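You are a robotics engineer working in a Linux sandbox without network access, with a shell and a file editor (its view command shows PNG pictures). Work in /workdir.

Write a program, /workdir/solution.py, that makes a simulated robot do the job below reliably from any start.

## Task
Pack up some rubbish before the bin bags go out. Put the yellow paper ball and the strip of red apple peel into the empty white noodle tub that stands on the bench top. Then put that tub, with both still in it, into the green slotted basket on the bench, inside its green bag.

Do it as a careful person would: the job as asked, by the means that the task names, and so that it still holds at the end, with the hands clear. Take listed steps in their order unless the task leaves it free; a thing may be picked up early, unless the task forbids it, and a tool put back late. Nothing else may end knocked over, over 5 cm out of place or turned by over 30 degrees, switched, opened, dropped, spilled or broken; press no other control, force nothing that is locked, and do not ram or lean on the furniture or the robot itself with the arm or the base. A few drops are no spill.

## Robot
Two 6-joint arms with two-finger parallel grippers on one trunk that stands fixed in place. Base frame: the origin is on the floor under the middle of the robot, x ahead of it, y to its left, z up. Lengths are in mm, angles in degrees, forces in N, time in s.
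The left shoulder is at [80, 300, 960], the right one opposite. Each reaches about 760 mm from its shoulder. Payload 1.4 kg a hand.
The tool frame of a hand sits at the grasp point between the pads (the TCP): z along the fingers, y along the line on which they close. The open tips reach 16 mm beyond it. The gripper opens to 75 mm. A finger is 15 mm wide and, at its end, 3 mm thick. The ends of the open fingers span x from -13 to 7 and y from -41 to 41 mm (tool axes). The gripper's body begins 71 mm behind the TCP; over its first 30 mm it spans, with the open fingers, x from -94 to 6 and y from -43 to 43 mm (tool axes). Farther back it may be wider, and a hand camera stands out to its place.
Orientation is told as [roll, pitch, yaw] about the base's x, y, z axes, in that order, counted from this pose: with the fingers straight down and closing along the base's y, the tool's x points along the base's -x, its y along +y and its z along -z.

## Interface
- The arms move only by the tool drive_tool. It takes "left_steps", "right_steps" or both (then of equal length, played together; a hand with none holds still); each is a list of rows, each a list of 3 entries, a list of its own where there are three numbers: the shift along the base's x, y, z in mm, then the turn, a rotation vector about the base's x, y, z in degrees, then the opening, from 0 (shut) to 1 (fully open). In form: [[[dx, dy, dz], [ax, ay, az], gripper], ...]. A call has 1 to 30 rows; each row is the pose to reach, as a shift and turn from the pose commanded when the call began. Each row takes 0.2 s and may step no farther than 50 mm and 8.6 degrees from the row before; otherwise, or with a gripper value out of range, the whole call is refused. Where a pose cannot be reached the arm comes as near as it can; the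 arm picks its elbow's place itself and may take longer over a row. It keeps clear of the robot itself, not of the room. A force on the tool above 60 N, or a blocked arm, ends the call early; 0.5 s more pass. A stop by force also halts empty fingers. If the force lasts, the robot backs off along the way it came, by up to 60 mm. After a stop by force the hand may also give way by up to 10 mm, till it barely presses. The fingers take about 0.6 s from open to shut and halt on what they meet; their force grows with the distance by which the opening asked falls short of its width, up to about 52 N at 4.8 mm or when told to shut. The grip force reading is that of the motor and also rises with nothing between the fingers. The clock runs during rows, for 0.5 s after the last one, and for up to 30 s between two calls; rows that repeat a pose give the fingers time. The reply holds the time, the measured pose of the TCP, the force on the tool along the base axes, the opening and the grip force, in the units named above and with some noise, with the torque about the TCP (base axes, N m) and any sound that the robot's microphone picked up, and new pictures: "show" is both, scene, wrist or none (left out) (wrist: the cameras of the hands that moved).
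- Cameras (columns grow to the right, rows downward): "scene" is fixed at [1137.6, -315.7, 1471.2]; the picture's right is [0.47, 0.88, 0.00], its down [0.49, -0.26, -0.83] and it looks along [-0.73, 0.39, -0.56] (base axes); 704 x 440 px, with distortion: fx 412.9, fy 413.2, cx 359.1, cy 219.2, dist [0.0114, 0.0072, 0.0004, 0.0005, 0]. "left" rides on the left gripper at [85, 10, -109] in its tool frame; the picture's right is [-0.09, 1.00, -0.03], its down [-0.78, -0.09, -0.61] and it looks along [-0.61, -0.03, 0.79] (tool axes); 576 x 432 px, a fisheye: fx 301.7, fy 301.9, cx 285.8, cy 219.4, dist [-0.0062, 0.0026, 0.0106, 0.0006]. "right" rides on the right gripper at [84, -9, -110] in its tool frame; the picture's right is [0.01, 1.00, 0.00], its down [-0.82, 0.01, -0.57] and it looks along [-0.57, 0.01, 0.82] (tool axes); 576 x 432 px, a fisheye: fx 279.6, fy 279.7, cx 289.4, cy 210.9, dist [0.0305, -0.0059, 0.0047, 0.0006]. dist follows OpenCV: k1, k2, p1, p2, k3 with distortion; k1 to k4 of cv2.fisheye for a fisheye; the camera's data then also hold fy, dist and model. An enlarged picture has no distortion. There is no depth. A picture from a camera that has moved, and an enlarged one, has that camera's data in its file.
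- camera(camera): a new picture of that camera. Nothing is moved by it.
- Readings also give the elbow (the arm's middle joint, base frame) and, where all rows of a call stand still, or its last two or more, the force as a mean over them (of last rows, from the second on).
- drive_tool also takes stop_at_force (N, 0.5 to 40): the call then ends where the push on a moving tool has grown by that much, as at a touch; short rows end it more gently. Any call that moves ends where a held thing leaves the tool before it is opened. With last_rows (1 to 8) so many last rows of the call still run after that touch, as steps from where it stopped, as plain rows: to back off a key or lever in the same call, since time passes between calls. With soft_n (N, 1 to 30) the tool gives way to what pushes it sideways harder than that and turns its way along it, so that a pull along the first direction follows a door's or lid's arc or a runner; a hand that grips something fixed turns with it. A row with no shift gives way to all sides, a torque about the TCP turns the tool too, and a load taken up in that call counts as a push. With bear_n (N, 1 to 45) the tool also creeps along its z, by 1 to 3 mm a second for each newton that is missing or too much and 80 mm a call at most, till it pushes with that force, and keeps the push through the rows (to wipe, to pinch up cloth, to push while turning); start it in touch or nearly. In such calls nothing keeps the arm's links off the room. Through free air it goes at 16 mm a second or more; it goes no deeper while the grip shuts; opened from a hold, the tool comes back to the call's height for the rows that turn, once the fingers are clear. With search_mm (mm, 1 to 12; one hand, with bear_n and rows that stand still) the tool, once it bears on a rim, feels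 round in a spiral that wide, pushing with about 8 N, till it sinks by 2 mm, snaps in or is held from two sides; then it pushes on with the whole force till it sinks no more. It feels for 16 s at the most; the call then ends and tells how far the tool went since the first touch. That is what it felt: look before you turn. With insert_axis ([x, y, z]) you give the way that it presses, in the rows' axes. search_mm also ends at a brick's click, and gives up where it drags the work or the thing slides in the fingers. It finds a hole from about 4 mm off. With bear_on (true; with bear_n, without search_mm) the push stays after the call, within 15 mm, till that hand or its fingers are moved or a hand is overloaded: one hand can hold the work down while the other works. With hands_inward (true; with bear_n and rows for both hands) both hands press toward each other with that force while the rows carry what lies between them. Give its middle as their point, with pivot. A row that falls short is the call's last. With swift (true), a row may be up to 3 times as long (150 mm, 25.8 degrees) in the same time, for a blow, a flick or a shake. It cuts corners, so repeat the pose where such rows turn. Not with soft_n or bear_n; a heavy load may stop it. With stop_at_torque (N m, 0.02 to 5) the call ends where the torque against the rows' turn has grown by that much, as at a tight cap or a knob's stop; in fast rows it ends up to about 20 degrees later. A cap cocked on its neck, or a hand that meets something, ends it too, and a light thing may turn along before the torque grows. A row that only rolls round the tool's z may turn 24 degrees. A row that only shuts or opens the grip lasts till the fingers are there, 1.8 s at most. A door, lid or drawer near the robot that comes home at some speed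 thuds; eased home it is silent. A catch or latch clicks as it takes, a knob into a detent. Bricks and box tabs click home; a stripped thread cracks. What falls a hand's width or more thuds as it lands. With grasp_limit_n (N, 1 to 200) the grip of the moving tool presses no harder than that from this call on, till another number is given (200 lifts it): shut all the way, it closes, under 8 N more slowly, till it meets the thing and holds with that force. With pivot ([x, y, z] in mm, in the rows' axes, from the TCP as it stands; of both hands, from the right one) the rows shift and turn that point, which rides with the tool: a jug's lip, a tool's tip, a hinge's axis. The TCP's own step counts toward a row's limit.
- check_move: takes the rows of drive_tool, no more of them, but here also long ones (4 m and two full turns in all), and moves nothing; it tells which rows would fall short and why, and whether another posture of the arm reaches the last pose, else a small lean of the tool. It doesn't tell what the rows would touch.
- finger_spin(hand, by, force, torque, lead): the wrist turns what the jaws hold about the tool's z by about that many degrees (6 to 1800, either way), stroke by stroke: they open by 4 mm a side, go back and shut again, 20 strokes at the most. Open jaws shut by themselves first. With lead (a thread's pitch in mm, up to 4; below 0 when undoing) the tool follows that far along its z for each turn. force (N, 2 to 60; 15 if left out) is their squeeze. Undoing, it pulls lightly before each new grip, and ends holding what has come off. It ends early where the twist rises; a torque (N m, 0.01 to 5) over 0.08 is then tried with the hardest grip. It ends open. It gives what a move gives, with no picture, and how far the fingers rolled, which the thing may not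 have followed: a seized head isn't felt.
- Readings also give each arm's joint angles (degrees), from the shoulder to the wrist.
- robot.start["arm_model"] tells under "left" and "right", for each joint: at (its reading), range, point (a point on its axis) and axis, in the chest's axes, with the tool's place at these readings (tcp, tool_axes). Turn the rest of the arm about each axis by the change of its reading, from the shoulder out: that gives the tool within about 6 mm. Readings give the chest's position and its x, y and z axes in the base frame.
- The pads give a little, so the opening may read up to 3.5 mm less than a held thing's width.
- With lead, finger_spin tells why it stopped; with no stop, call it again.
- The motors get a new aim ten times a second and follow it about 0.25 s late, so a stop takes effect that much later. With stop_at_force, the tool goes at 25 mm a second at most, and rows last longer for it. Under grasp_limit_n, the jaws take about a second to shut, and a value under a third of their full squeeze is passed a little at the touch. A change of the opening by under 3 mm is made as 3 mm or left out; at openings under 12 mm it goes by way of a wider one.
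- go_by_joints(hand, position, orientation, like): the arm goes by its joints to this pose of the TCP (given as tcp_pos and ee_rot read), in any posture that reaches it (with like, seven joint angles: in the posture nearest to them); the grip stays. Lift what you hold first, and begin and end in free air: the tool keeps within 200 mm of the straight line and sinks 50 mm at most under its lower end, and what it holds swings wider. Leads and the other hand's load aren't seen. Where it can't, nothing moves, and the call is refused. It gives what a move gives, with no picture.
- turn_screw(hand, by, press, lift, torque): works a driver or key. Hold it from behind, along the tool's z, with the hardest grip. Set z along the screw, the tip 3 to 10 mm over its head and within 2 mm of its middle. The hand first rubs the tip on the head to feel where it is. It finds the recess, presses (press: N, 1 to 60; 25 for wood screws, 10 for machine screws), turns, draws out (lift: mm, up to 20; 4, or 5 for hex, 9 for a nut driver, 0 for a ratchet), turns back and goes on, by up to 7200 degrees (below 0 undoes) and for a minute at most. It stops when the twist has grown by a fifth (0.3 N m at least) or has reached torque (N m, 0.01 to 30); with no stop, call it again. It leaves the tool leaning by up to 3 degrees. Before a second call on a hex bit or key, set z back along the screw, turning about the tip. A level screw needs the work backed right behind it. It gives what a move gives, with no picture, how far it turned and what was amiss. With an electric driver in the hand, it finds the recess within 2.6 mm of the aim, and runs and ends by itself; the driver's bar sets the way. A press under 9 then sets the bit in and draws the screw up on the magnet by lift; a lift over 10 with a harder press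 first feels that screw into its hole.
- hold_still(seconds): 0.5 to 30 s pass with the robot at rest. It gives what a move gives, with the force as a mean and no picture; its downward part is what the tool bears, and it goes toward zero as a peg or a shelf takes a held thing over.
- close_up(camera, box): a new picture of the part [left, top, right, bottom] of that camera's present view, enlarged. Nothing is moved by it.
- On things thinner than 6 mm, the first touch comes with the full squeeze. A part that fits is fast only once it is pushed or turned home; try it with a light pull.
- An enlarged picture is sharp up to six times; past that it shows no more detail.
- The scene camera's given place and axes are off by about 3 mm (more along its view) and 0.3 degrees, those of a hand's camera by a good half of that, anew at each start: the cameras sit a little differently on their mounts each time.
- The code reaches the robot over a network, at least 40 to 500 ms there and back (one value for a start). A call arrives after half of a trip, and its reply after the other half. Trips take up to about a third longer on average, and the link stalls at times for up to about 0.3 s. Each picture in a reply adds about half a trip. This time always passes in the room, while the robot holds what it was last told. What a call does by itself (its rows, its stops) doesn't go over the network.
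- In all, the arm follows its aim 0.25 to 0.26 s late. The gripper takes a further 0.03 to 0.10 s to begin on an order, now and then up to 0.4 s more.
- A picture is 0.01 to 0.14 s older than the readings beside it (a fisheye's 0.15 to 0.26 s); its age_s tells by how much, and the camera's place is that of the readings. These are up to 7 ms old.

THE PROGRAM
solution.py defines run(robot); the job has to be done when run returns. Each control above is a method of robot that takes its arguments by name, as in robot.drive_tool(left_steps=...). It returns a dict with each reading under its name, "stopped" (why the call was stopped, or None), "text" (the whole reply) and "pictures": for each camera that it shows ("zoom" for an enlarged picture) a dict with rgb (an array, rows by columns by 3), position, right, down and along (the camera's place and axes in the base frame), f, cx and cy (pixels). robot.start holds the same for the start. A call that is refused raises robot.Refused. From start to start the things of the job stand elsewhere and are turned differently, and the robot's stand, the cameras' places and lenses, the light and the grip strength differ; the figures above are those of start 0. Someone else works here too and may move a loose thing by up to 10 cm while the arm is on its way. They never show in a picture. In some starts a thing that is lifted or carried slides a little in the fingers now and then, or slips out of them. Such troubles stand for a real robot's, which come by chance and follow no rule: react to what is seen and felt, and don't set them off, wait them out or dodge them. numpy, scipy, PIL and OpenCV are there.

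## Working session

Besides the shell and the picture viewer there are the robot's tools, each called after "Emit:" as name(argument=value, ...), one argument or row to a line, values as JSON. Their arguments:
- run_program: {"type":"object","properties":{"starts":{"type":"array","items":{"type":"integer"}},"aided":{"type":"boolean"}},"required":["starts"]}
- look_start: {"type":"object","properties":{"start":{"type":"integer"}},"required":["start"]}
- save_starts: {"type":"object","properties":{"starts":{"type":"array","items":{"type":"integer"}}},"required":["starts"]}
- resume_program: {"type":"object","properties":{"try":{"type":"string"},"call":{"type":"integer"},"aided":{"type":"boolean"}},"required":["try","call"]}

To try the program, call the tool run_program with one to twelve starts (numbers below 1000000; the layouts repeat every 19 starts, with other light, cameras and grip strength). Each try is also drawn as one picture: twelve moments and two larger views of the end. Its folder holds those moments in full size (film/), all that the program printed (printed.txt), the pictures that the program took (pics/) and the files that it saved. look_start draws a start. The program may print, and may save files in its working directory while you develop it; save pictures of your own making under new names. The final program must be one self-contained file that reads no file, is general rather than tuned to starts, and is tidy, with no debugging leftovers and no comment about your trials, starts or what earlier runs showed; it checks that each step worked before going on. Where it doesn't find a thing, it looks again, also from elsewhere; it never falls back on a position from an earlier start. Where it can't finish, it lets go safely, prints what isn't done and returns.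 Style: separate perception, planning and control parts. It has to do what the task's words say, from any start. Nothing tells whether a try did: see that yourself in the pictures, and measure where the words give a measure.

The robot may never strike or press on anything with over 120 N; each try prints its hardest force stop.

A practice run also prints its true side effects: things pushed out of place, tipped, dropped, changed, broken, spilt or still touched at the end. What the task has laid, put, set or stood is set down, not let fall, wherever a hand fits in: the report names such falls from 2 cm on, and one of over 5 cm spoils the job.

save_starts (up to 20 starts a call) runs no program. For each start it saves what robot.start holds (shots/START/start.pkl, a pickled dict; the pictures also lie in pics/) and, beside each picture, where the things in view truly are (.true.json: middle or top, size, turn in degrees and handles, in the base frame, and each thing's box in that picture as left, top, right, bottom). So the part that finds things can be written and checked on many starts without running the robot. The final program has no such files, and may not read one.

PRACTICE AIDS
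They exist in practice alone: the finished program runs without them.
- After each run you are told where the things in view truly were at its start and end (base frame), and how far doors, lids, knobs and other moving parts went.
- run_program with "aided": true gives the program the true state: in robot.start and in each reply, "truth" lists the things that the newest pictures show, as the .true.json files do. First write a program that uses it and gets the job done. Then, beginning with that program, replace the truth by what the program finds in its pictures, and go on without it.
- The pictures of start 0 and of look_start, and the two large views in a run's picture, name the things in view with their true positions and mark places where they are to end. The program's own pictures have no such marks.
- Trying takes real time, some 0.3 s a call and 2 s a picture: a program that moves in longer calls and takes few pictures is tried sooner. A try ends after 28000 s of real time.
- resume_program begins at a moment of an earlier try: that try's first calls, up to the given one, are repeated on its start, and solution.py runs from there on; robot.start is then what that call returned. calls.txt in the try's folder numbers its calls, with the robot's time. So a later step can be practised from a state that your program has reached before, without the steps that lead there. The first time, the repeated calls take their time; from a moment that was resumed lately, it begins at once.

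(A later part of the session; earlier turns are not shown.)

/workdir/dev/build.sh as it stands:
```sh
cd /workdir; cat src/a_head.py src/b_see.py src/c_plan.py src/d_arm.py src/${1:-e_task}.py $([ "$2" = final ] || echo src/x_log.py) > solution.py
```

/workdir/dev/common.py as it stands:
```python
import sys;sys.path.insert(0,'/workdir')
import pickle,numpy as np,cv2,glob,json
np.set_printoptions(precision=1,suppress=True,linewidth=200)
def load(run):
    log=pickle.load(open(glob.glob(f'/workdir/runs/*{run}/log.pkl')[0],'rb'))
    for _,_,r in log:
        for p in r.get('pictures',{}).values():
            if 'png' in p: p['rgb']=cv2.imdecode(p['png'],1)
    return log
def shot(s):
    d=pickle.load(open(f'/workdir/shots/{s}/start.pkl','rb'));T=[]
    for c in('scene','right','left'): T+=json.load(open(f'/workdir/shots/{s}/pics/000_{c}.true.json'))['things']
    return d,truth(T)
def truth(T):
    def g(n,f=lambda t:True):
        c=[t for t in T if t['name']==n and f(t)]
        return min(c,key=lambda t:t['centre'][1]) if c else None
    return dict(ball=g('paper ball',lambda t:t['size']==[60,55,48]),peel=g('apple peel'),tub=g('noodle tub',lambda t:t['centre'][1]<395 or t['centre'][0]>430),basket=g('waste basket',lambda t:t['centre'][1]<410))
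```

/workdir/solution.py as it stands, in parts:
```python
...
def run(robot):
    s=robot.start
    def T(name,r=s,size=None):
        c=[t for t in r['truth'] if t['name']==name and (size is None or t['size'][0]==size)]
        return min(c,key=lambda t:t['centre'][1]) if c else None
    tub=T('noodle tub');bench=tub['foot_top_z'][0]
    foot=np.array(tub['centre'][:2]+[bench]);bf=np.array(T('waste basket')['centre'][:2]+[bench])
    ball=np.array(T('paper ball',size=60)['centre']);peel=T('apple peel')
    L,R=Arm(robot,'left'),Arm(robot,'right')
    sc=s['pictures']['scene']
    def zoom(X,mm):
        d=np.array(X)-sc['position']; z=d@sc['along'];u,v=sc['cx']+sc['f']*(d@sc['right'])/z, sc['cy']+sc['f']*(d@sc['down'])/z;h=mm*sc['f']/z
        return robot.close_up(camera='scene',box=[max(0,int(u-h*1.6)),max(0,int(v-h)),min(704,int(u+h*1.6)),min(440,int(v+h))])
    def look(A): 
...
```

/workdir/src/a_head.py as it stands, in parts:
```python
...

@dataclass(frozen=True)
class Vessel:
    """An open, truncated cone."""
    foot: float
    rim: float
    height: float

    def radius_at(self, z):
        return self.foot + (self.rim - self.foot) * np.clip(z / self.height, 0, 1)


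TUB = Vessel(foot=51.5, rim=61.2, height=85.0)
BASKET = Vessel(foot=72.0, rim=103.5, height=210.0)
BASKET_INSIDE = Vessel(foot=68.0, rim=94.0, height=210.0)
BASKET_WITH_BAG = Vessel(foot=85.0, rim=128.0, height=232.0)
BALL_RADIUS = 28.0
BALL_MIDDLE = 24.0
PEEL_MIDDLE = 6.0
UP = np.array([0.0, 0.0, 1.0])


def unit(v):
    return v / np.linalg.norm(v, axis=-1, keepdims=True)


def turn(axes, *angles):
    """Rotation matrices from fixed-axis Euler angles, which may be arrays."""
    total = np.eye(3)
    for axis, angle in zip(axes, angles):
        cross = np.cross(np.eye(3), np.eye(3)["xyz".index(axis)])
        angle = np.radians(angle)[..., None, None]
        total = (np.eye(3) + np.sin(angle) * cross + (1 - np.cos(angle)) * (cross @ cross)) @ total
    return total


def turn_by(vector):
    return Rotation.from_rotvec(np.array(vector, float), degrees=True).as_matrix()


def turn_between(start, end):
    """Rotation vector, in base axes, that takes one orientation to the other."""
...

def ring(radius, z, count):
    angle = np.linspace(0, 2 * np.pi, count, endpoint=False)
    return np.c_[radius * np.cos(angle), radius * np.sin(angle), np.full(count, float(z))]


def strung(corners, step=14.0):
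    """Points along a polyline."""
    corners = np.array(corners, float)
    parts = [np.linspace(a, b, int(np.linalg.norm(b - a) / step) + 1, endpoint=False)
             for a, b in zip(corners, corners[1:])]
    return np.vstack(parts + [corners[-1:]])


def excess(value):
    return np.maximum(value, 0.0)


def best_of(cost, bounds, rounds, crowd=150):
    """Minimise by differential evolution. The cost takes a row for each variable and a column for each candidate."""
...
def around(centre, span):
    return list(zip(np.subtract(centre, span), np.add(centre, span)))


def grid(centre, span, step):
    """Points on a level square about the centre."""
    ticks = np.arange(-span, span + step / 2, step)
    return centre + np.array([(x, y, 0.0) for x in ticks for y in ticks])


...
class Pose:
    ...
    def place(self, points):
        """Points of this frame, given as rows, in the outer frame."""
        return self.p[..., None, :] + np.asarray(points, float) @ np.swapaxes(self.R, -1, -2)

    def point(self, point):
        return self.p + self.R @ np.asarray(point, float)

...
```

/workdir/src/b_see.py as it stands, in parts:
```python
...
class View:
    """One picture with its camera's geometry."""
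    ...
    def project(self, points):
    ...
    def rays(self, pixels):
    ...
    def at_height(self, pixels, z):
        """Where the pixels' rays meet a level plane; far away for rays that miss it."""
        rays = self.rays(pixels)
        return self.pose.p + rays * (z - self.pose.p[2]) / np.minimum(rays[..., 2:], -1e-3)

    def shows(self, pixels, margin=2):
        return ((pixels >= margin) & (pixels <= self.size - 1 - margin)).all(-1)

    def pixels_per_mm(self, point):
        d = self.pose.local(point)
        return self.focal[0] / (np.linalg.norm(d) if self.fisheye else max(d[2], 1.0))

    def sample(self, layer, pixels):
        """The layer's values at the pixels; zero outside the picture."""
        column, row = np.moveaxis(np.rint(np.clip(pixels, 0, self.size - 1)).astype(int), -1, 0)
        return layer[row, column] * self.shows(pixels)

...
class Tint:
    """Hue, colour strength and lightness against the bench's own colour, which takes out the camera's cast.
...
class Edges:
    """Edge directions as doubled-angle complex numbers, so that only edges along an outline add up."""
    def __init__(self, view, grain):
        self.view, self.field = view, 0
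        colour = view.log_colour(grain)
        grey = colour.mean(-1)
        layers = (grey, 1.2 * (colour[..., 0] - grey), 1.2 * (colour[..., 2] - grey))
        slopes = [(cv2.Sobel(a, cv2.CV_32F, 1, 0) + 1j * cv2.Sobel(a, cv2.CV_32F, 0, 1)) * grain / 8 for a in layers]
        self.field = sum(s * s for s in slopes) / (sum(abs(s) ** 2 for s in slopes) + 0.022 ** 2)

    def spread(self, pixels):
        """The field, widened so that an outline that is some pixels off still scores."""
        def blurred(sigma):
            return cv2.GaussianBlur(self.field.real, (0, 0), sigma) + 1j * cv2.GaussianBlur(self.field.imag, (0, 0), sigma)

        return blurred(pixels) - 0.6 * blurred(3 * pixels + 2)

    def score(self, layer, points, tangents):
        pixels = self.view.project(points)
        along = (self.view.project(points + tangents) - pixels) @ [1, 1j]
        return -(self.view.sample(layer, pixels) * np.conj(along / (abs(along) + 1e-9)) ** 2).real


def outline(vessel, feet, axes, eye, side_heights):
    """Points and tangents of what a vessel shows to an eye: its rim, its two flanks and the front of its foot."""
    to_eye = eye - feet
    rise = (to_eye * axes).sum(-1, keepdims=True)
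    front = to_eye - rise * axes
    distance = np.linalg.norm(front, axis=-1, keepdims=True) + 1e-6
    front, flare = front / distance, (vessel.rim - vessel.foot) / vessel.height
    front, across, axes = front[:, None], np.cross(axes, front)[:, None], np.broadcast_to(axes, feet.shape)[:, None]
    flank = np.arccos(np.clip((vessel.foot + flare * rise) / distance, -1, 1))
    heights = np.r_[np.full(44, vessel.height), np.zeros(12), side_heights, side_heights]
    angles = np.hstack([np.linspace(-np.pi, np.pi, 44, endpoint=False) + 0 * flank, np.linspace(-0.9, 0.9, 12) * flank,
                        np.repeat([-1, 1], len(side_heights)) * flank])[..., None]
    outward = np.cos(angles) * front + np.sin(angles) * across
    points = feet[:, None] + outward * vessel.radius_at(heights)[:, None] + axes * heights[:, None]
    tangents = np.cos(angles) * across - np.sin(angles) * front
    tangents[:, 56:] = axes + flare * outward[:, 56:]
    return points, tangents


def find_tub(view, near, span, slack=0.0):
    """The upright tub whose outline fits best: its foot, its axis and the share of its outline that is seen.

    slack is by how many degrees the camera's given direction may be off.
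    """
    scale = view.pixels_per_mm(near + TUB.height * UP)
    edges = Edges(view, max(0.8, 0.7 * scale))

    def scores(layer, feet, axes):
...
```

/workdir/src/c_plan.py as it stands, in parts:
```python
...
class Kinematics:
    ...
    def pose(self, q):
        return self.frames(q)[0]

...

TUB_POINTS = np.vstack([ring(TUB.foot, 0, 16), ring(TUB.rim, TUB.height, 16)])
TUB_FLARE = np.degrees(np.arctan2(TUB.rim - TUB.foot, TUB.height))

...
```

View /workdir/view/a.png

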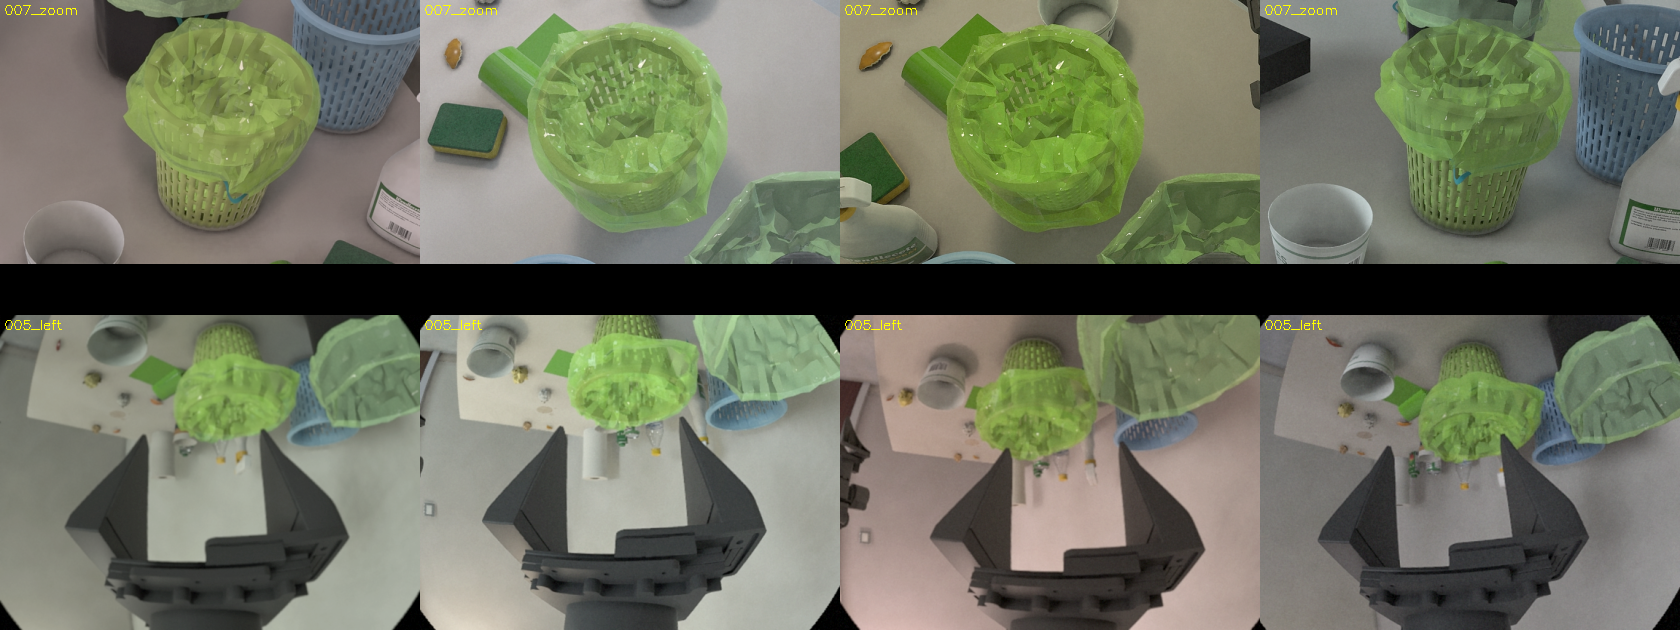

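```bash
cd /workdir && python3 - <<'E'
s=open('src/b_see.py').read()
s=s[:s.index("def find_tub")]
s=s.replace("        self.view, self.field = view, 0\n","        self.view = view\n")
s+='''@dataclass
class SeenTub:
    foot: np.ndarray
    axis: np.ndarray
    share: float

    @property
    def middle(self):
        return self.foot + self.axis * TUB.height * 0.7


class TubFinder:
    """Fits the tub's outline to a picture's edges. A fit counts if enough of that outline is seen."""

    def __init__(self, view, near):
        self.view, scale = view, view.pixels_per_mm(near + TUB.height * UP)
        self.edges = Edges(view, max(0.8, 0.7 * scale))
        self.rough, self.middling, self.fine = (self.edges.spread(max(0.5, mm * scale)) for mm in (2.5, 1.2, 0.4))

    def scores(self, layer, feet, axes):
        return self.edges.score(layer, *outline(TUB, feet, axes, self.view.pose.p, np.linspace(10, 75, 7)))

    def polish(self, foot, axis, slack):
        """Refine a rough place. The tub's known size gives its distance; slack bounds its lean."""
        rim = foot + axis * TUB.height
        sight, sideways = rim - self.view.pose.p, unit(np.cross(axis, [1, 0.1, 0]))
        across = unit(np.cross(sight, sideways + axis))
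        shifts = np.array([10 * across, 10 * unit(np.cross(sight, across)), 0.04 * sight + 5 * unit(sight)])
        leans = np.radians(slack) * np.array([sideways, np.cross(axis, sideways)])

        def placed(x):
            axes = unit(axis + x[3:].T @ leans)
            return rim + x[:3].T @ shifts - axes * TUB.height, axes

        x = np.zeros(5)
        for layer, span in ((self.middling, 1), (self.fine, 0.3)):
            x, value = best_of(lambda x: -self.scores(layer, *placed(x)).mean(-1), around(x, span), 25, 60)
        foot, axis = placed(x)
        return value, SeenTub(foot, axis, (self.scores(self.edges.field, foot[None], axis[None]) > 0.25).mean())

    def best_among(self, feet, axes, slack):
        axes = np.broadcast_to(axes, feet.shape)
        rims, fits = feet + axes * TUB.height, []
        rating = np.concatenate([self.scores(self.rough, feet[i:i + 3000], axes[i:i + 3000]).mean(-1)
                                 for i in range(0, len(feet), 3000)])
        for _ in range(3):
            best = rating.argmax()
            fits.append(self.polish(feet[best], axes[best], slack))
            rating[np.linalg.norm(rims - rims[best], axis=1) + np.linalg.norm(feet - feet[best], axis=1) < 30] = -1
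        return min(fits, key=lambda fit: fit[0])[1]

    def standing(self, near, span, slack=0.0):
        heights = (-14, 0, 14) if slack else (0,)
        return self.best_among(np.vstack([grid(near + dz * UP, span, 4) for dz in heights]), UP, slack)

    def held(self, tool, tub_in_tool):
        """The tub in the fingers, where it may have swung or slid."""
        swings = np.meshgrid(np.arange(-8, 9, 4), np.arange(-40, 41, 4), np.arange(-15, 16, 3))
        R = tool.R @ turn("xyz", *swings).reshape(-1, 3, 3)
        slides = (-8, -2, 4, 10, 16)
        feet = np.vstack([tool.point([0, 0, slide]) + R @ tub_in_tool.p for slide in slides])
        return self.best_among(feet, np.tile(R @ tub_in_tool.R[:, 2], (len(slides), 1)), 5)


BAG_SHAPE = np.vstack([ring(radius, z, 32) for z, radius in ((105, 88), (135, 104), (165, 114), (195, 116), (218, 106))])


def find_bag(view, near, span):
    """Roughly the foot of the basket, from the silhouette of its bright green bag; None if there is none."""
    scale = view.pixels_per_mm(near + 150 * UP)
    green = closed(Tint(view, near, 220).mask((100, 125), 0.42), 9 * scale)
    green = cv2.GaussianBlur(green.astype(np.float32), (0, 0), 3 * scale)
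    feet = grid(near, span, 12)
    filled = view.sample(green, view.project(feet[:, None] + BAG_SHAPE[::3])).mean(-1)
    if filled.max() < 0.5:
        return None
    foot = feet[filled.argmax()]
    for reach in (48, 9):
        hull = cv2.convexHull(view.project(foot + BAG_SHAPE).astype(np.float32), returnPoints=False).ravel()
        border = strung(BAG_SHAPE[np.r_[hull, hull[0]]], 10)
        outward = unit(border - 165 * UP) * 7
        feet = grid(foot, reach, reach / 12)[:, None]
        contrast = (view.sample(green, view.project(feet + border - outward))
                    - view.sample(green, view.project(feet + border + outward)))
        foot = feet[contrast.mean(-1).argmax(), 0]
    return foot


def fit_basket(view, rough):
    """The basket's foot from its own edges: the flanks, the foot, and the rim that shows through the bag."""
    scale = view.pixels_per_mm(rough + 150 * UP)
    edges = Edges(view, max(0.8, 0.7 * scale))
    layer, feet, heights = edges.spread(max(0.6, 1.0 * scale)), grid(rough, 20, 1), np.linspace(12, 80, 8)
    outer = edges.score(layer, *outline(Vessel(69, BASKET.rim, 206), feet, UP, view.pose.p, heights))
    inner = edges.score(layer, *outline(Vessel(69, BASKET_INSIDE.rim, 208), feet, UP, view.pose.p, heights))
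    rating = np.c_[outer, inner[:, :RIM_POINTS]].mean(-1) - 1e-4 * ((feet - rough) ** 2).sum(-1)
    return feet[rating.argmax()]


def closed(mask, pixels):
    size = int(pixels) | 1
    return cv2.morphologyEx(mask.astype(np.uint8), cv2.MORPH_CLOSE, cv2.getStructuringElement(cv2.MORPH_ELLIPSE, (size, size)))


@dataclass
class Patch:
    """A coloured patch of a picture, taken as a thing at a known height."""
    middle: np.ndarray
    heading: float
    length: float
    breadth: float
    hue: float
    strength: float
    lightness: float
    alone: float
    doubt: float = 0.0


def patches(view, tint, mask, near, span):
    """The mask's patches within the span about a place, at that place's height."""
    scale = view.pixels_per_mm(near)
    labels, _ = ndimage.label(ndimage.binary_fill_holes(closed(mask, 4 * scale)))
    bare = (tint.strength < 0.14) & (tint.lightness > -0.8)
    for number, box in enumerate(ndimage.find_objects(labels), 1):
        pixels = np.argwhere(labels[box] == number)[:, ::-1] + [box[1].start, box[0].start]
        if len(pixels) < max(8, 25 * scale ** 2):
            continue
        middle = view.at_height(pixels.mean(0), near[2])
        if np.linalg.norm(middle - near) > span:
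            continue
        facing = view.rays(pixels) * np.linalg.norm(middle - view.pose.p)
        breadth, length = 4 * np.sqrt(excess(np.linalg.eigvalsh(np.cov(facing.T))[1:]))
        along = np.linalg.eigh(np.cov(view.at_height(pixels, near[2])[:, :2].T))[1][:, 1]
        column, row = pixels[mask[pixels[:, 1], pixels[:, 0]]].T
        chroma = tint.chroma[row, column].mean()
        yield Patch(middle, np.degrees(np.arctan2(along[1], along[0])), length, breadth, np.angle(chroma, deg=True),
                    abs(chroma), np.median(tint.lightness[row, column]),
                    view.sample(bare, view.project(middle + ring(48, 0, 24))).mean())


def outside(value, low, high, unit_size):
    return (max(low - value, value - high, 0.0) / unit_size) ** 2


class Ball:
    name, middle_height, widths = "the yellow paper ball", BALL_MIDDLE, (22, 68)

    @staticmethod
    def colour(tint):
        return tint.mask((64, 104), 0.2)

    mask = colour

    @staticmethod
    def doubt(p):
        return (outside(p.hue, 78, 94, 3) + outside(p.strength, 0.3, 0.75, 0.08) + outside(p.length, 48, 64, 6)
                + outside(p.breadth, 42, 58, 7) + outside(p.alone, 0.6, 1, 0.3))


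class Peel:
    name, middle_height, widths = "the apple peel", PEEL_MIDDLE, (2.5, 52)

    @staticmethod
    def colour(tint):
        return tint.mask((-25, 45), 0.3)

    @staticmethod
    def mask(tint):
        return tint.mask((-25, 66), 0.22)

    @staticmethod
    def doubt(p):
        return (outside(p.hue, 0, 36, 5) + outside(p.lightness, -1.8, -0.6, 0.2) + outside(p.length, 30, 56, 6)
                + outside(p.breadth, 8, 19, 3) + outside(p.strength, 0.33, 2, 0.06) + outside(p.alone, 0.6, 1, 0.2))


MOST_DOUBT = 9.0


def find_litter(view, kind, near, span, most_doubt=MOST_DOUBT):
    """Patches that may be this piece of litter, the likeliest first."""
    tint = Tint(view, near - kind.middle_height * UP)
    found = list(patches(view, tint, kind.mask(tint), near, span))
    for patch in found:
        patch.doubt = kind.doubt(patch) + (np.linalg.norm(patch.middle - near) / span) ** 2
    return sorted((patch for patch in found if patch.doubt < most_doubt), key=lambda patch: patch.doubt)


def litter_in_tub(view, kind, tub):
    """The mean line of sight to this litter's colour inside the tub's rim, or None if it doesn't show there."""
    rim = tub.foot + ring(TUB.rim - 4, TUB.height, 24) @ levelling(tub.axis)
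    within = cv2.fillPoly(np.zeros(view.rgb.shape[:2], np.uint8), [np.rint(view.project(rim)).astype(np.int32)], 1)
    mask = ndimage.binary_opening(kind.colour(Tint(view, tub.foot)) & (within > 0))
    if mask.sum() < (300 if kind is Ball else 15) * view.pixels_per_mm(tub.foot) ** 2:
        return None
    return view.rays(np.argwhere(mask).mean(0)[::-1])


class BareBench:
    """A map of how far each place lies from anything that isn't bare bench top."""
    STEP, SPAN = 4.0, 400.0

    def __init__(self, view, tub_foot):
        count = int(2 * self.SPAN / self.STEP) + 1
        points = grid(tub_foot, self.SPAN, self.STEP).reshape(count, count, 3)
        self.corner, pixels, tint = points[0, 0], view.project(points), Tint(view, tub_foot)
        layers = [cv2.remap(np.ascontiguousarray(layer, np.float32), pixels.astype(np.float32), None, cv2.INTER_LINEAR)
                  for layer in (tint.chroma.real, tint.chroma.imag, tint.lightness)]
        red, yellow, light = (cv2.GaussianBlur(layer, (0, 0), 1.2) for layer in layers)
        slope = np.sqrt(sum(np.hypot(*np.gradient(layer)) ** 2 for layer in (2 * red, 2 * yellow, light)))
        bare = (np.hypot(red, yellow) < 0.055) & (abs(light) < 0.6) & (slope < 0.035) & view.shows(pixels)
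        labels, _ = ndimage.label(ndimage.binary_opening(ndimage.median_filter(bare, 3), iterations=3))
        beside = labels[np.linalg.norm(points - tub_foot, axis=-1) < 130]
        bare = labels == 1 + np.bincount(beside, minlength=2)[1:].argmax()
        shadow = view.at_height(view.project(tub_foot + TUB_POINTS * [1.45, 1.45, 1.1]), tub_foot[2])
        own = cv2.convexHull(np.rint((shadow - self.corner)[:, 1::-1] / self.STEP).astype(np.int32))
        self.distance = ndimage.distance_transform_edt(cv2.fillPoly(bare.astype(np.uint8), [own], 1)) * self.STEP

    def room(self, points):
        return ndimage.map_coordinates(self.distance, (points - self.corner)[:, :2].T / self.STEP, order=0)

'''
s=s.replace("def outline(","RIM_POINTS, FOOT_POINTS = 44, 12\n\n\ndef outline(").replace("np.full(44, vessel.height), np.zeros(12)","np.full(RIM_POINTS, vessel.height), np.zeros(FOOT_POINTS)")
s=s.replace("np.linspace(-np.pi, np.pi, 44, endpoint=False) + 0 * flank, np.linspace(-0.9, 0.9, 12) * flank,\n","np.linspace(-np.pi, np.pi, RIM_POINTS, endpoint=False) + 0 * flank,\n                        np.linspace(-0.9, 0.9, FOOT_POINTS) * flank,\n")
s=s.replace("    tangents[:, 56:] = axes + flare * outward[:, 56:]","    flanks = slice(RIM_POINTS + FOOT_POINTS, None)\n    tangents[:, flanks] = axes + flare * outward[:, flanks]")
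open('src/b_see.py','w').write(s)
s=open('src/c_plan.py').read()
t="TUB_POINTS = np.vstack([ring(TUB.foot, 0, 16), ring(TUB.rim, TUB.height, 16)])\n"
open('src/c_plan.py','w').write(s.replace(t,""))
s=open('src/a_head.py').read()
s=s.replace("def strung",t+"\n\ndef strung").replace("def ring(",'''def levelling(axis):
    """The least rotation that sets an axis upright."""
    normal = np.cross(axis, UP)
    size = np.linalg.norm(normal)
    return turn_by(normal * np.degrees(np.arctan2(size, axis[2])) / max(size, 1e-9))


def ring(''')
open('src/a_head.py','w').write(s)
E
sh dev/build.sh e_aided
cat > dev/lit1.py <<'E'
from common import *
import solution as S,time
F={}
def rec(tag,kind,v,near,span,tr,id,yaw=None):
    c=S.find_litter(v,kind,near,span,40)
    ray=S.unit(np.array(tr)-v.pose.p)
    good=[p for p in c if np.linalg.norm(np.cross(p.middle-tr,ray))<30]
    bad=[p for p in c if not any(p is g for g in good)]
    if not good: print('MISS',tag,id)
    else:
        p=good[0];F.setdefault(tag,[]).append([p.doubt,p.length,p.breadth,p.hue,100*p.strength,100*p.lightness,100*p.alone,np.linalg.norm(p.middle-tr),0 if yaw is None else (p.heading-yaw+90)%180-90])
    if bad and bad[0].doubt<14: p=bad[0];print('false',tag,id,p.middle,np.array([p.doubt,p.length,p.breadth,p.hue,100*p.strength,100*p.lightness,100*p.alone]),round(good[0].doubt,1) if good else None)
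for s in range(60):
    d,T=shot(s);v=S.View(d['pictures']['scene']);b=T['tub']['foot_top_z'][0];tr=np.array(T['tub']['centre'][:2]+[b])
    for k,K in(('ball',S.Ball),('peel',S.Peel)): rec('scene '+k,K,v,tr+[0,0,K.middle_height],480,T[k]['centre'],s,T[k]['yaw'])
for d in sorted(glob.glob('runs/00[45]*')):
    log=load(d[5:]);T=truth(log[0][2]['truth']);Z=[S.View(r['pictures']['zoom']) for n,k,r in log if n=='close_up'];W=[S.View(r['pictures']['right']) for n,k,r in log if n=='camera' and k['camera']=='right']
    for k,K,z,ws in(('ball',S.Ball,2,(0,1,2)),('peel',S.Peel,3,(7,8,9))):
        c=np.array(T[k]['centre']);rec('zoom '+k,K,Z[z],c,100,c,d,T[k]['yaw'])
        for w in ws: rec('wrist '+k,K,W[w],c,170,c,(d,w),T[k]['yaw'])
    b=T['tub']['foot_top_z'][0];tr=np.array(T['tub']['centre'][:2]+[b]);bt=np.array(T['basket']['centre'][:2]+[b])
    t=S.TubFinder(Z[1],tr).standing(tr,30);g=Z[1].at_height(Z[1].project(t.middle),b+59.5)-[0,0,59.5]-tr
    f=S.find_bag(Z[0],bt,100);print(d,'tub z',round(t.foot[2]-b),round(t.share,2),'bias',g[:2],'bag',(f-bt-g)[:2],'fit',(S.fit_basket(Z[0],f)-bt-g)[:2])
print('doubt len br hue str light alone err head')
for k,v in F.items(): print(k,np.percentile(v,[0,50,100],axis=0).round().astype(int).tolist())
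E
python3 dev/lit1.py
cat > dev/bare.py <<'E'
from common import *
import solution as S
ims=[]
for s in map(int,sys.argv[1:]):
    d,T=shot(s);v=S.View(d['pictures']['scene']);b=T['tub']['foot_top_z'][0];tr=np.array(T['tub']['centre'][:2]+[b])
    B=S.BareBench(v,tr);p=v.project(S.grid(tr,400,4).reshape(201,201,3)).astype('f')
    im=cv2.remap(v.rgb[:,:,::-1].copy(),p,None,1);im=(255*(im/255.)**.7).astype(np.uint8)
    for t,c in((0,(0,0,255)),(75,(0,255,0))): cv2.drawContours(im,cv2.findContours((B.distance>t).astype(np.uint8),cv2.RETR_LIST,1)[0],-1,c)
    im=im[::-1,::-1].copy();cv2.putText(im,str(s),(2,14),0,.5,(0,255,255));ims.append(im)
cv2.imwrite('view/a.png',np.vstack([np.hstack(ims[i:i+8]) for i in range(0,len(ims),8)]))
E
python3 dev/bare.py $(seq 0 28) 33 52 35
```

```text
false scene peel 1 [831.5 133.3 772. ] [  5.6  52.5  23.6  39.1  46.9 -30.4 100. ] 0.1
false scene ball 5 [788.5 260.7 789. ] [ 12.6  79.3  25.8  84.3  59.6 -30.   75. ] 0.2
false scene ball 6 [858.6 177.7 791. ] [ 12.3  73.8  21.1  87.   46.  -40.8  75. ] 0.4
false scene peel 8 [ 421.5 -266.6  771. ] [  2.   32.7  18.5  40.4  28.9 -50.9  54.2] 0.1
false scene ball 10 [754.2 268.6 778. ] [ 13.4  53.2  16.9  84.2  68.8 -89.3  83.3] 0.1
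false scene peel 14 [986.8 -13.6 765. ] [ 13.2  66.   17.7  51.6  33.9 -67.6  66.7] 0.1
false scene peel 19 [907.8  68.4 766. ] [  4.9  50.8  10.5  43.1  25.7 -44.6  95.8] 0.7
false scene peel 23 [822.3 169.5 772. ] [  9.9  55.8  21.3  48.8  59.3 -31.3 100. ] 0.2
false scene peel 27 [857.2  57.  771. ] [ 11.   43.   25.8  45.9  49.1 -36.7 100. ] 0.1
false scene peel 29 [922.7 116.7 760. ] [  8.5  60.4  14.9  48.7  30.4 -46.8  95.8] 0.2
false scene peel 30 [904.  190.1 768. ] [  2.1  62.5  17.2  37.9  31.6 -62.8  91.7] 0.2
false scene peel 31 [853.8 116.2 773. ] [  9.4  62.7  15.1  48.7  27.5 -67.8  91.7] 0.1
false scene peel 35 [782.6  -1.5 758. ] [  4.4  57.8  23.9  41.4  58.1 -60.4 100. ] 0.1
false scene ball 36 [763.9 185.3 783. ] [ 11.2  78.7  27.2  76.6  41.6 -46.7  62.5] 1.8
false scene peel 37 [900.7 118.8 773. ] [  3.7  61.9  17.2  40.8  28.5 -49.6  79.2] 0.1
false scene peel 40 [880.8  -6.2 757. ] [ 13.4  43.5  26.6  47.1  62.9 -37.  100. ] 0.4
false scene peel 45 [827.5 111.8 757. ] [  5.7  47.4  20.7  46.1  45.1 -42.3  95.8] 0.3
false scene ball 49 [801.1 267.2 786. ] [  8.6  79.8  34.3  83.   46.8 -35.2  75. ] 0.3
false scene peel 49 [814.9 117.  768. ] [  8.6  43.   24.5  45.8  56.1 -39.9 100. ] 0.1
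false scene peel 50 [859.7 110.6 773. ] [  6.2  57.2  12.9  45.8  25.9 -55.3  83.3] 0.1
false scene peel 52 [ 667.3 -571.5  765. ] [  10.5   18.1   12.5   -7.2   23.4 -174.4   37.5] 0.0
false scene peel 53 [821.7  75.4 760. ] [ 13.7  50.1  28.4  42.9  47.3 -38.2 100. ] 0.4
false scene peel 54 [781.    8.1 758. ] [  6.7  51.8  24.6  44.   44.8 -51.6 100. ] 0.7
false scene peel 55 [902.7 159.9 765. ] [  9.2  15.2   6.   32.4  27.7 -44.4  50. ] 0.4
false scene peel 57 [804.3  13.5 766. ] [ 13.5  45.9  25.9  49.9  65.6 -69.5 100. ] 0.5
runs/004_start0 tub z -4 0.96 bias [10.1  1. ] bag [ 1.9 -1.8] fit [3.9 9.2]
runs/005_start1 tub z 0 0.96 bias [6.9 8. ] bag [ 0.4 -4.7] fit [1.4 2.3]
runs/005_start10 tub z -17 0.83 bias [3.1 2.5] bag [-6.3  4.8] fit [-0.3 -0.2]
false wrist peel ('runs/005_start11', 7) [ 431.6 -108.7  768. ] [  6.8  66.1   6.7  37.9  25.2 -44.8  45.8] 0.0
false wrist peel ('runs/005_start11', 8) [394.9 -71.6 768. ] [  5.4  67.1   9.2  39.2  28.8 -54.3  45.8] 0.1
runs/005_start11 tub z 6 0.96 bias [-4.3  4. ] bag [ 0.3 -0. ] fit [-0.7  3. ]
runs/005_start13 tub z 1 0.94 bias [-3.1  1.1] bag [-0.9 -1.1] fit [0.1 9.9]
runs/005_start7 tub z 7 0.96 bias [-1.7  1.6] bag [-3.8  3.1] fit [ 2.2 -2.9]
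runs/005_start9 tub z 0 0.91 bias [1.3 2.8] bag [ 8.2 -0.3] fit [-0.8 -1.3]
doubt len br hue str light alone err head
scene ball [[0, 47, 42, 70, 28, -63, 96, 1, -86], [0, 52, 46, 79, 37, -3, 100, 6, 18], [7, 56, 52, 95, 54, 19, 100, 16, 86]]
scene peel [[0, 24, 7, 1, 28, -94, 79, 1, -5], [0, 35, 11, 18, 44, -73, 100, 6, 0], [2, 43, 13, 38, 63, -51, 100, 12, 8]]
zoom ball [[0, 53, 45, 75, 36, -35, 100, 4, -6], [0, 54, 46, 83, 40, -13, 100, 7, 37], [1, 56, 49, 88, 63, 2, 100, 16, 66]]
wrist ball [[0, 41, 36, 79, 30, -91, 12, 5, -42], [0, 49, 44, 89, 37, -22, 88, 11, 0], [3, 66, 62, 96, 48, -1, 100, 42, 89]]
zoom peel [[0, 35, 9, 1, 51, -122, 79, 1, -2], [0, 42, 10, 37, 72, -116, 100, 7, -1], [2, 46, 11, 44, 101, -90, 100, 11, 1]]
wrist peel [[0, 23, 10, 0, 60, -214, 54, 3, -4], [1, 34, 11, 41, 68, -128, 92, 7, -1], [9, 38, 12, 51, 90, -90, 100, 16, 4]]
```

View /workdir/view/a.png

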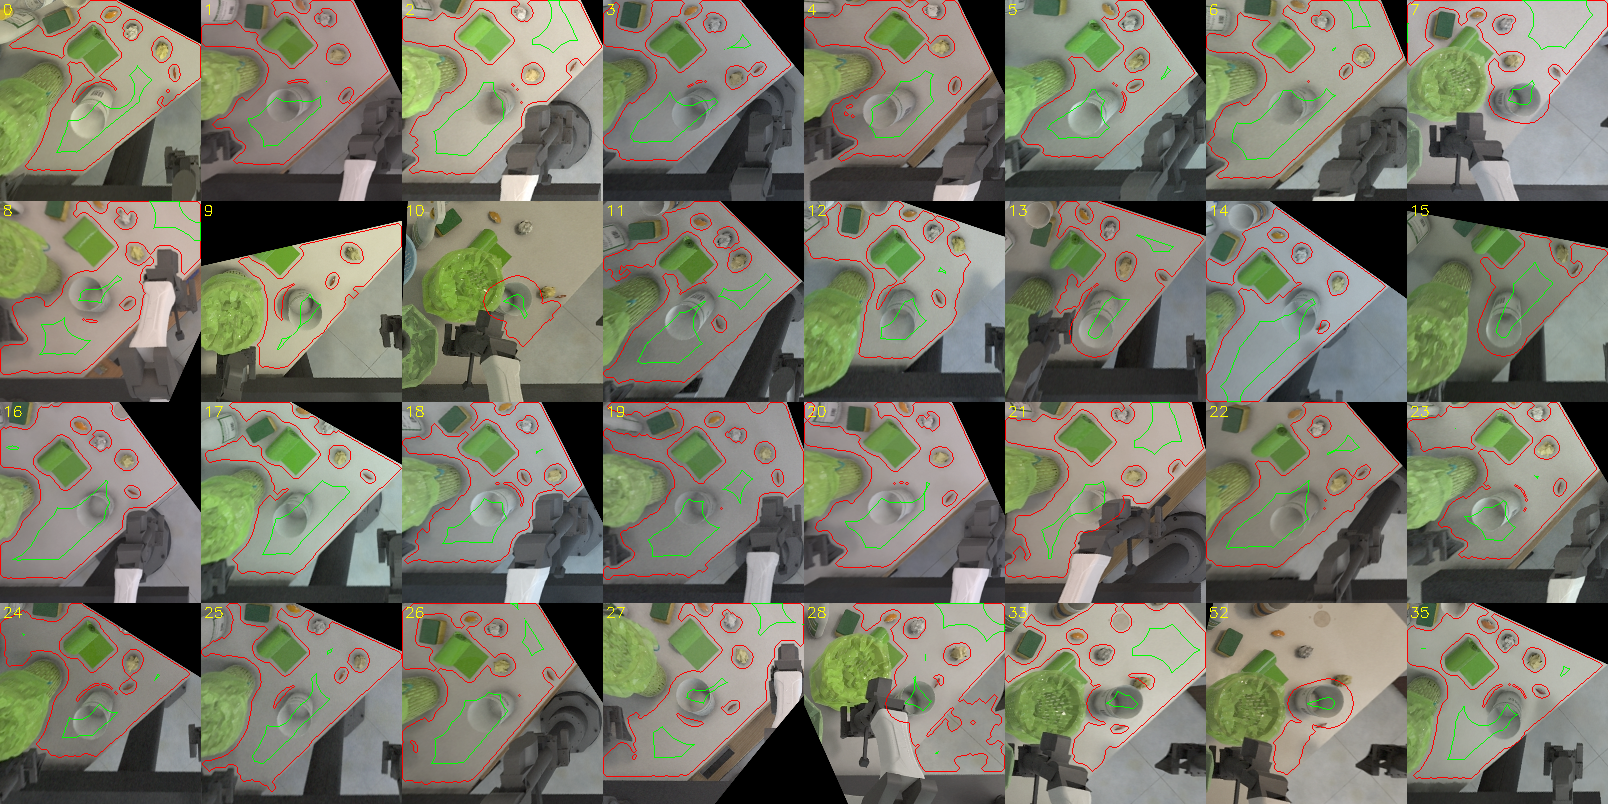

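```bash
cd /workdir && cat dev/build.sh && cat src/a_head.py
```

```text
cd /workdir; cat src/a_head.py src/b_see.py src/c_plan.py src/d_arm.py src/${1:-e_task}.py $([ "$2" = final ] || echo src/x_log.py) > solution.py
"""Put the yellow paper ball and the apple peel into the noodle tub, then the tub into the green basket.

Lengths are in mm and angles in degrees, in the robot's base frame unless a name says otherwise.
"""
from dataclasses import dataclass, field

import cv2
import numpy as np
from scipy import ndimage
from scipy.optimize import least_squares
from scipy.spatial.transform import Rotation


@dataclass(frozen=True)
class Vessel:
    """An open, truncated cone."""
    foot: float
    rim: float
    height: float

    def radius_at(self, z):
        return self.foot + (self.rim - self.foot) * np.clip(z / self.height, 0, 1)


TUB = Vessel(foot=51.5, rim=61.2, height=85.0)
BASKET = Vessel(foot=72.0, rim=103.5, height=210.0)
BASKET_INSIDE = Vessel(foot=68.0, rim=94.0, height=210.0)
BASKET_WITH_BAG = Vessel(foot=85.0, rim=128.0, height=232.0)
BALL_RADIUS = 28.0
BALL_MIDDLE = 24.0
PEEL_MIDDLE = 6.0
UP = np.array([0.0, 0.0, 1.0])


def unit(v):
    return v / np.linalg.norm(v, axis=-1, keepdims=True)


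def turn(axes, *angles):
    """Rotation matrices from fixed-axis Euler angles, which may be arrays."""
    total = np.eye(3)
    for axis, angle in zip(axes, angles):
        cross = np.cross(np.eye(3), np.eye(3)["xyz".index(axis)])
        angle = np.radians(angle)[..., None, None]
        total = (np.eye(3) + np.sin(angle) * cross + (1 - np.cos(angle)) * (cross @ cross)) @ total
    return total


def turn_by(vector):
    return Rotation.from_rotvec(np.array(vector, float), degrees=True).as_matrix()


def turn_between(start, end):
    """Rotation vector, in base axes, that takes one orientation to the other."""
    return Rotation.from_matrix(end @ np.swapaxes(start, -1, -2)).as_rotvec(degrees=True)


def levelling(axis):
    """The least rotation that sets an axis upright."""
    normal = np.cross(axis, UP)
    size = np.linalg.norm(normal)
    return turn_by(normal * np.degrees(np.arctan2(size, axis[2])) / max(size, 1e-9))


def ring(radius, z, count):
    angle = np.linspace(0, 2 * np.pi, count, endpoint=False)
    return np.c_[radius * np.cos(angle), radius * np.sin(angle), np.full(count, float(z))]


TUB_POINTS = np.vstack([ring(TUB.foot, 0, 16), ring(TUB.rim, TUB.height, 16)])


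def strung(corners, step=14.0):
    """Points along a polyline."""
    corners = np.array(corners, float)
    parts = [np.linspace(a, b, int(np.linalg.norm(b - a) / step) + 1, endpoint=False)
             for a, b in zip(corners, corners[1:])]
    return np.vstack(parts + [corners[-1:]])


def excess(value):
    return np.maximum(value, 0.0)


def best_of(cost, bounds, rounds, crowd=150):
    """Minimise by differential evolution. The cost takes a row for each variable and a column for each candidate."""
    random = np.random.default_rng(0)
    low, high = np.array(bounds, float).T
    x = random.uniform(low, high, (crowd, len(low)))
    x[0] = (low + high) / 2
    value = cost(x.T)
    for done in np.arange(rounds) / rounds:
        leaders = x[random.choice(np.argsort(value)[:max(3, int(crowd * 0.5 * (1 - done) ** 2))], crowd)]
        stride = random.uniform(0.4, 0.9, (crowd, 1))
        trial = x + stride * (leaders - x + x[random.permutation(crowd)] - x[random.permutation(crowd)])
        trial = np.clip(np.where(random.random(x.shape) < 0.9, trial, x), low, high)
        tried = cost(trial.T)
        better = tried < value
        x[better], value[better] = trial[better], tried[better]
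    return x[value.argmin()], value.min()


def around(centre, span):
    return list(zip(np.subtract(centre, span), np.add(centre, span)))


def grid(centre, span, step):
    """Points on a level square about the centre."""
    ticks = np.arange(-span, span + step / 2, step)
    return centre + np.array([(x, y, 0.0) for x in ticks for y in ticks])


@dataclass
class Pose:
    """A frame, or a stack of frames: origin p, and axes as the columns of R."""
    p: np.ndarray
    R: np.ndarray

    def place(self, points):
        """Points of this frame, given as rows, in the outer frame."""
        return self.p[..., None, :] + np.asarray(points, float) @ np.swapaxes(self.R, -1, -2)

    def point(self, point):
        return self.p + self.R @ np.asarray(point, float)

    def local(self, points):
        return (points - self.p) @ self.R

    def times(self, other):
        return Pose(self.point(other.p), self.R @ other.R)

    def inverse(self):
        return Pose(-self.p @ self.R, self.R.T)

    def shifted(self, shift):
        return Pose(self.p + shift, self.R)

    def toward(self, other, part):
        return Pose(self.p + part * (other.p - self.p), turn_by(part * turn_between(self.R, other.R)) @ self.R)
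```

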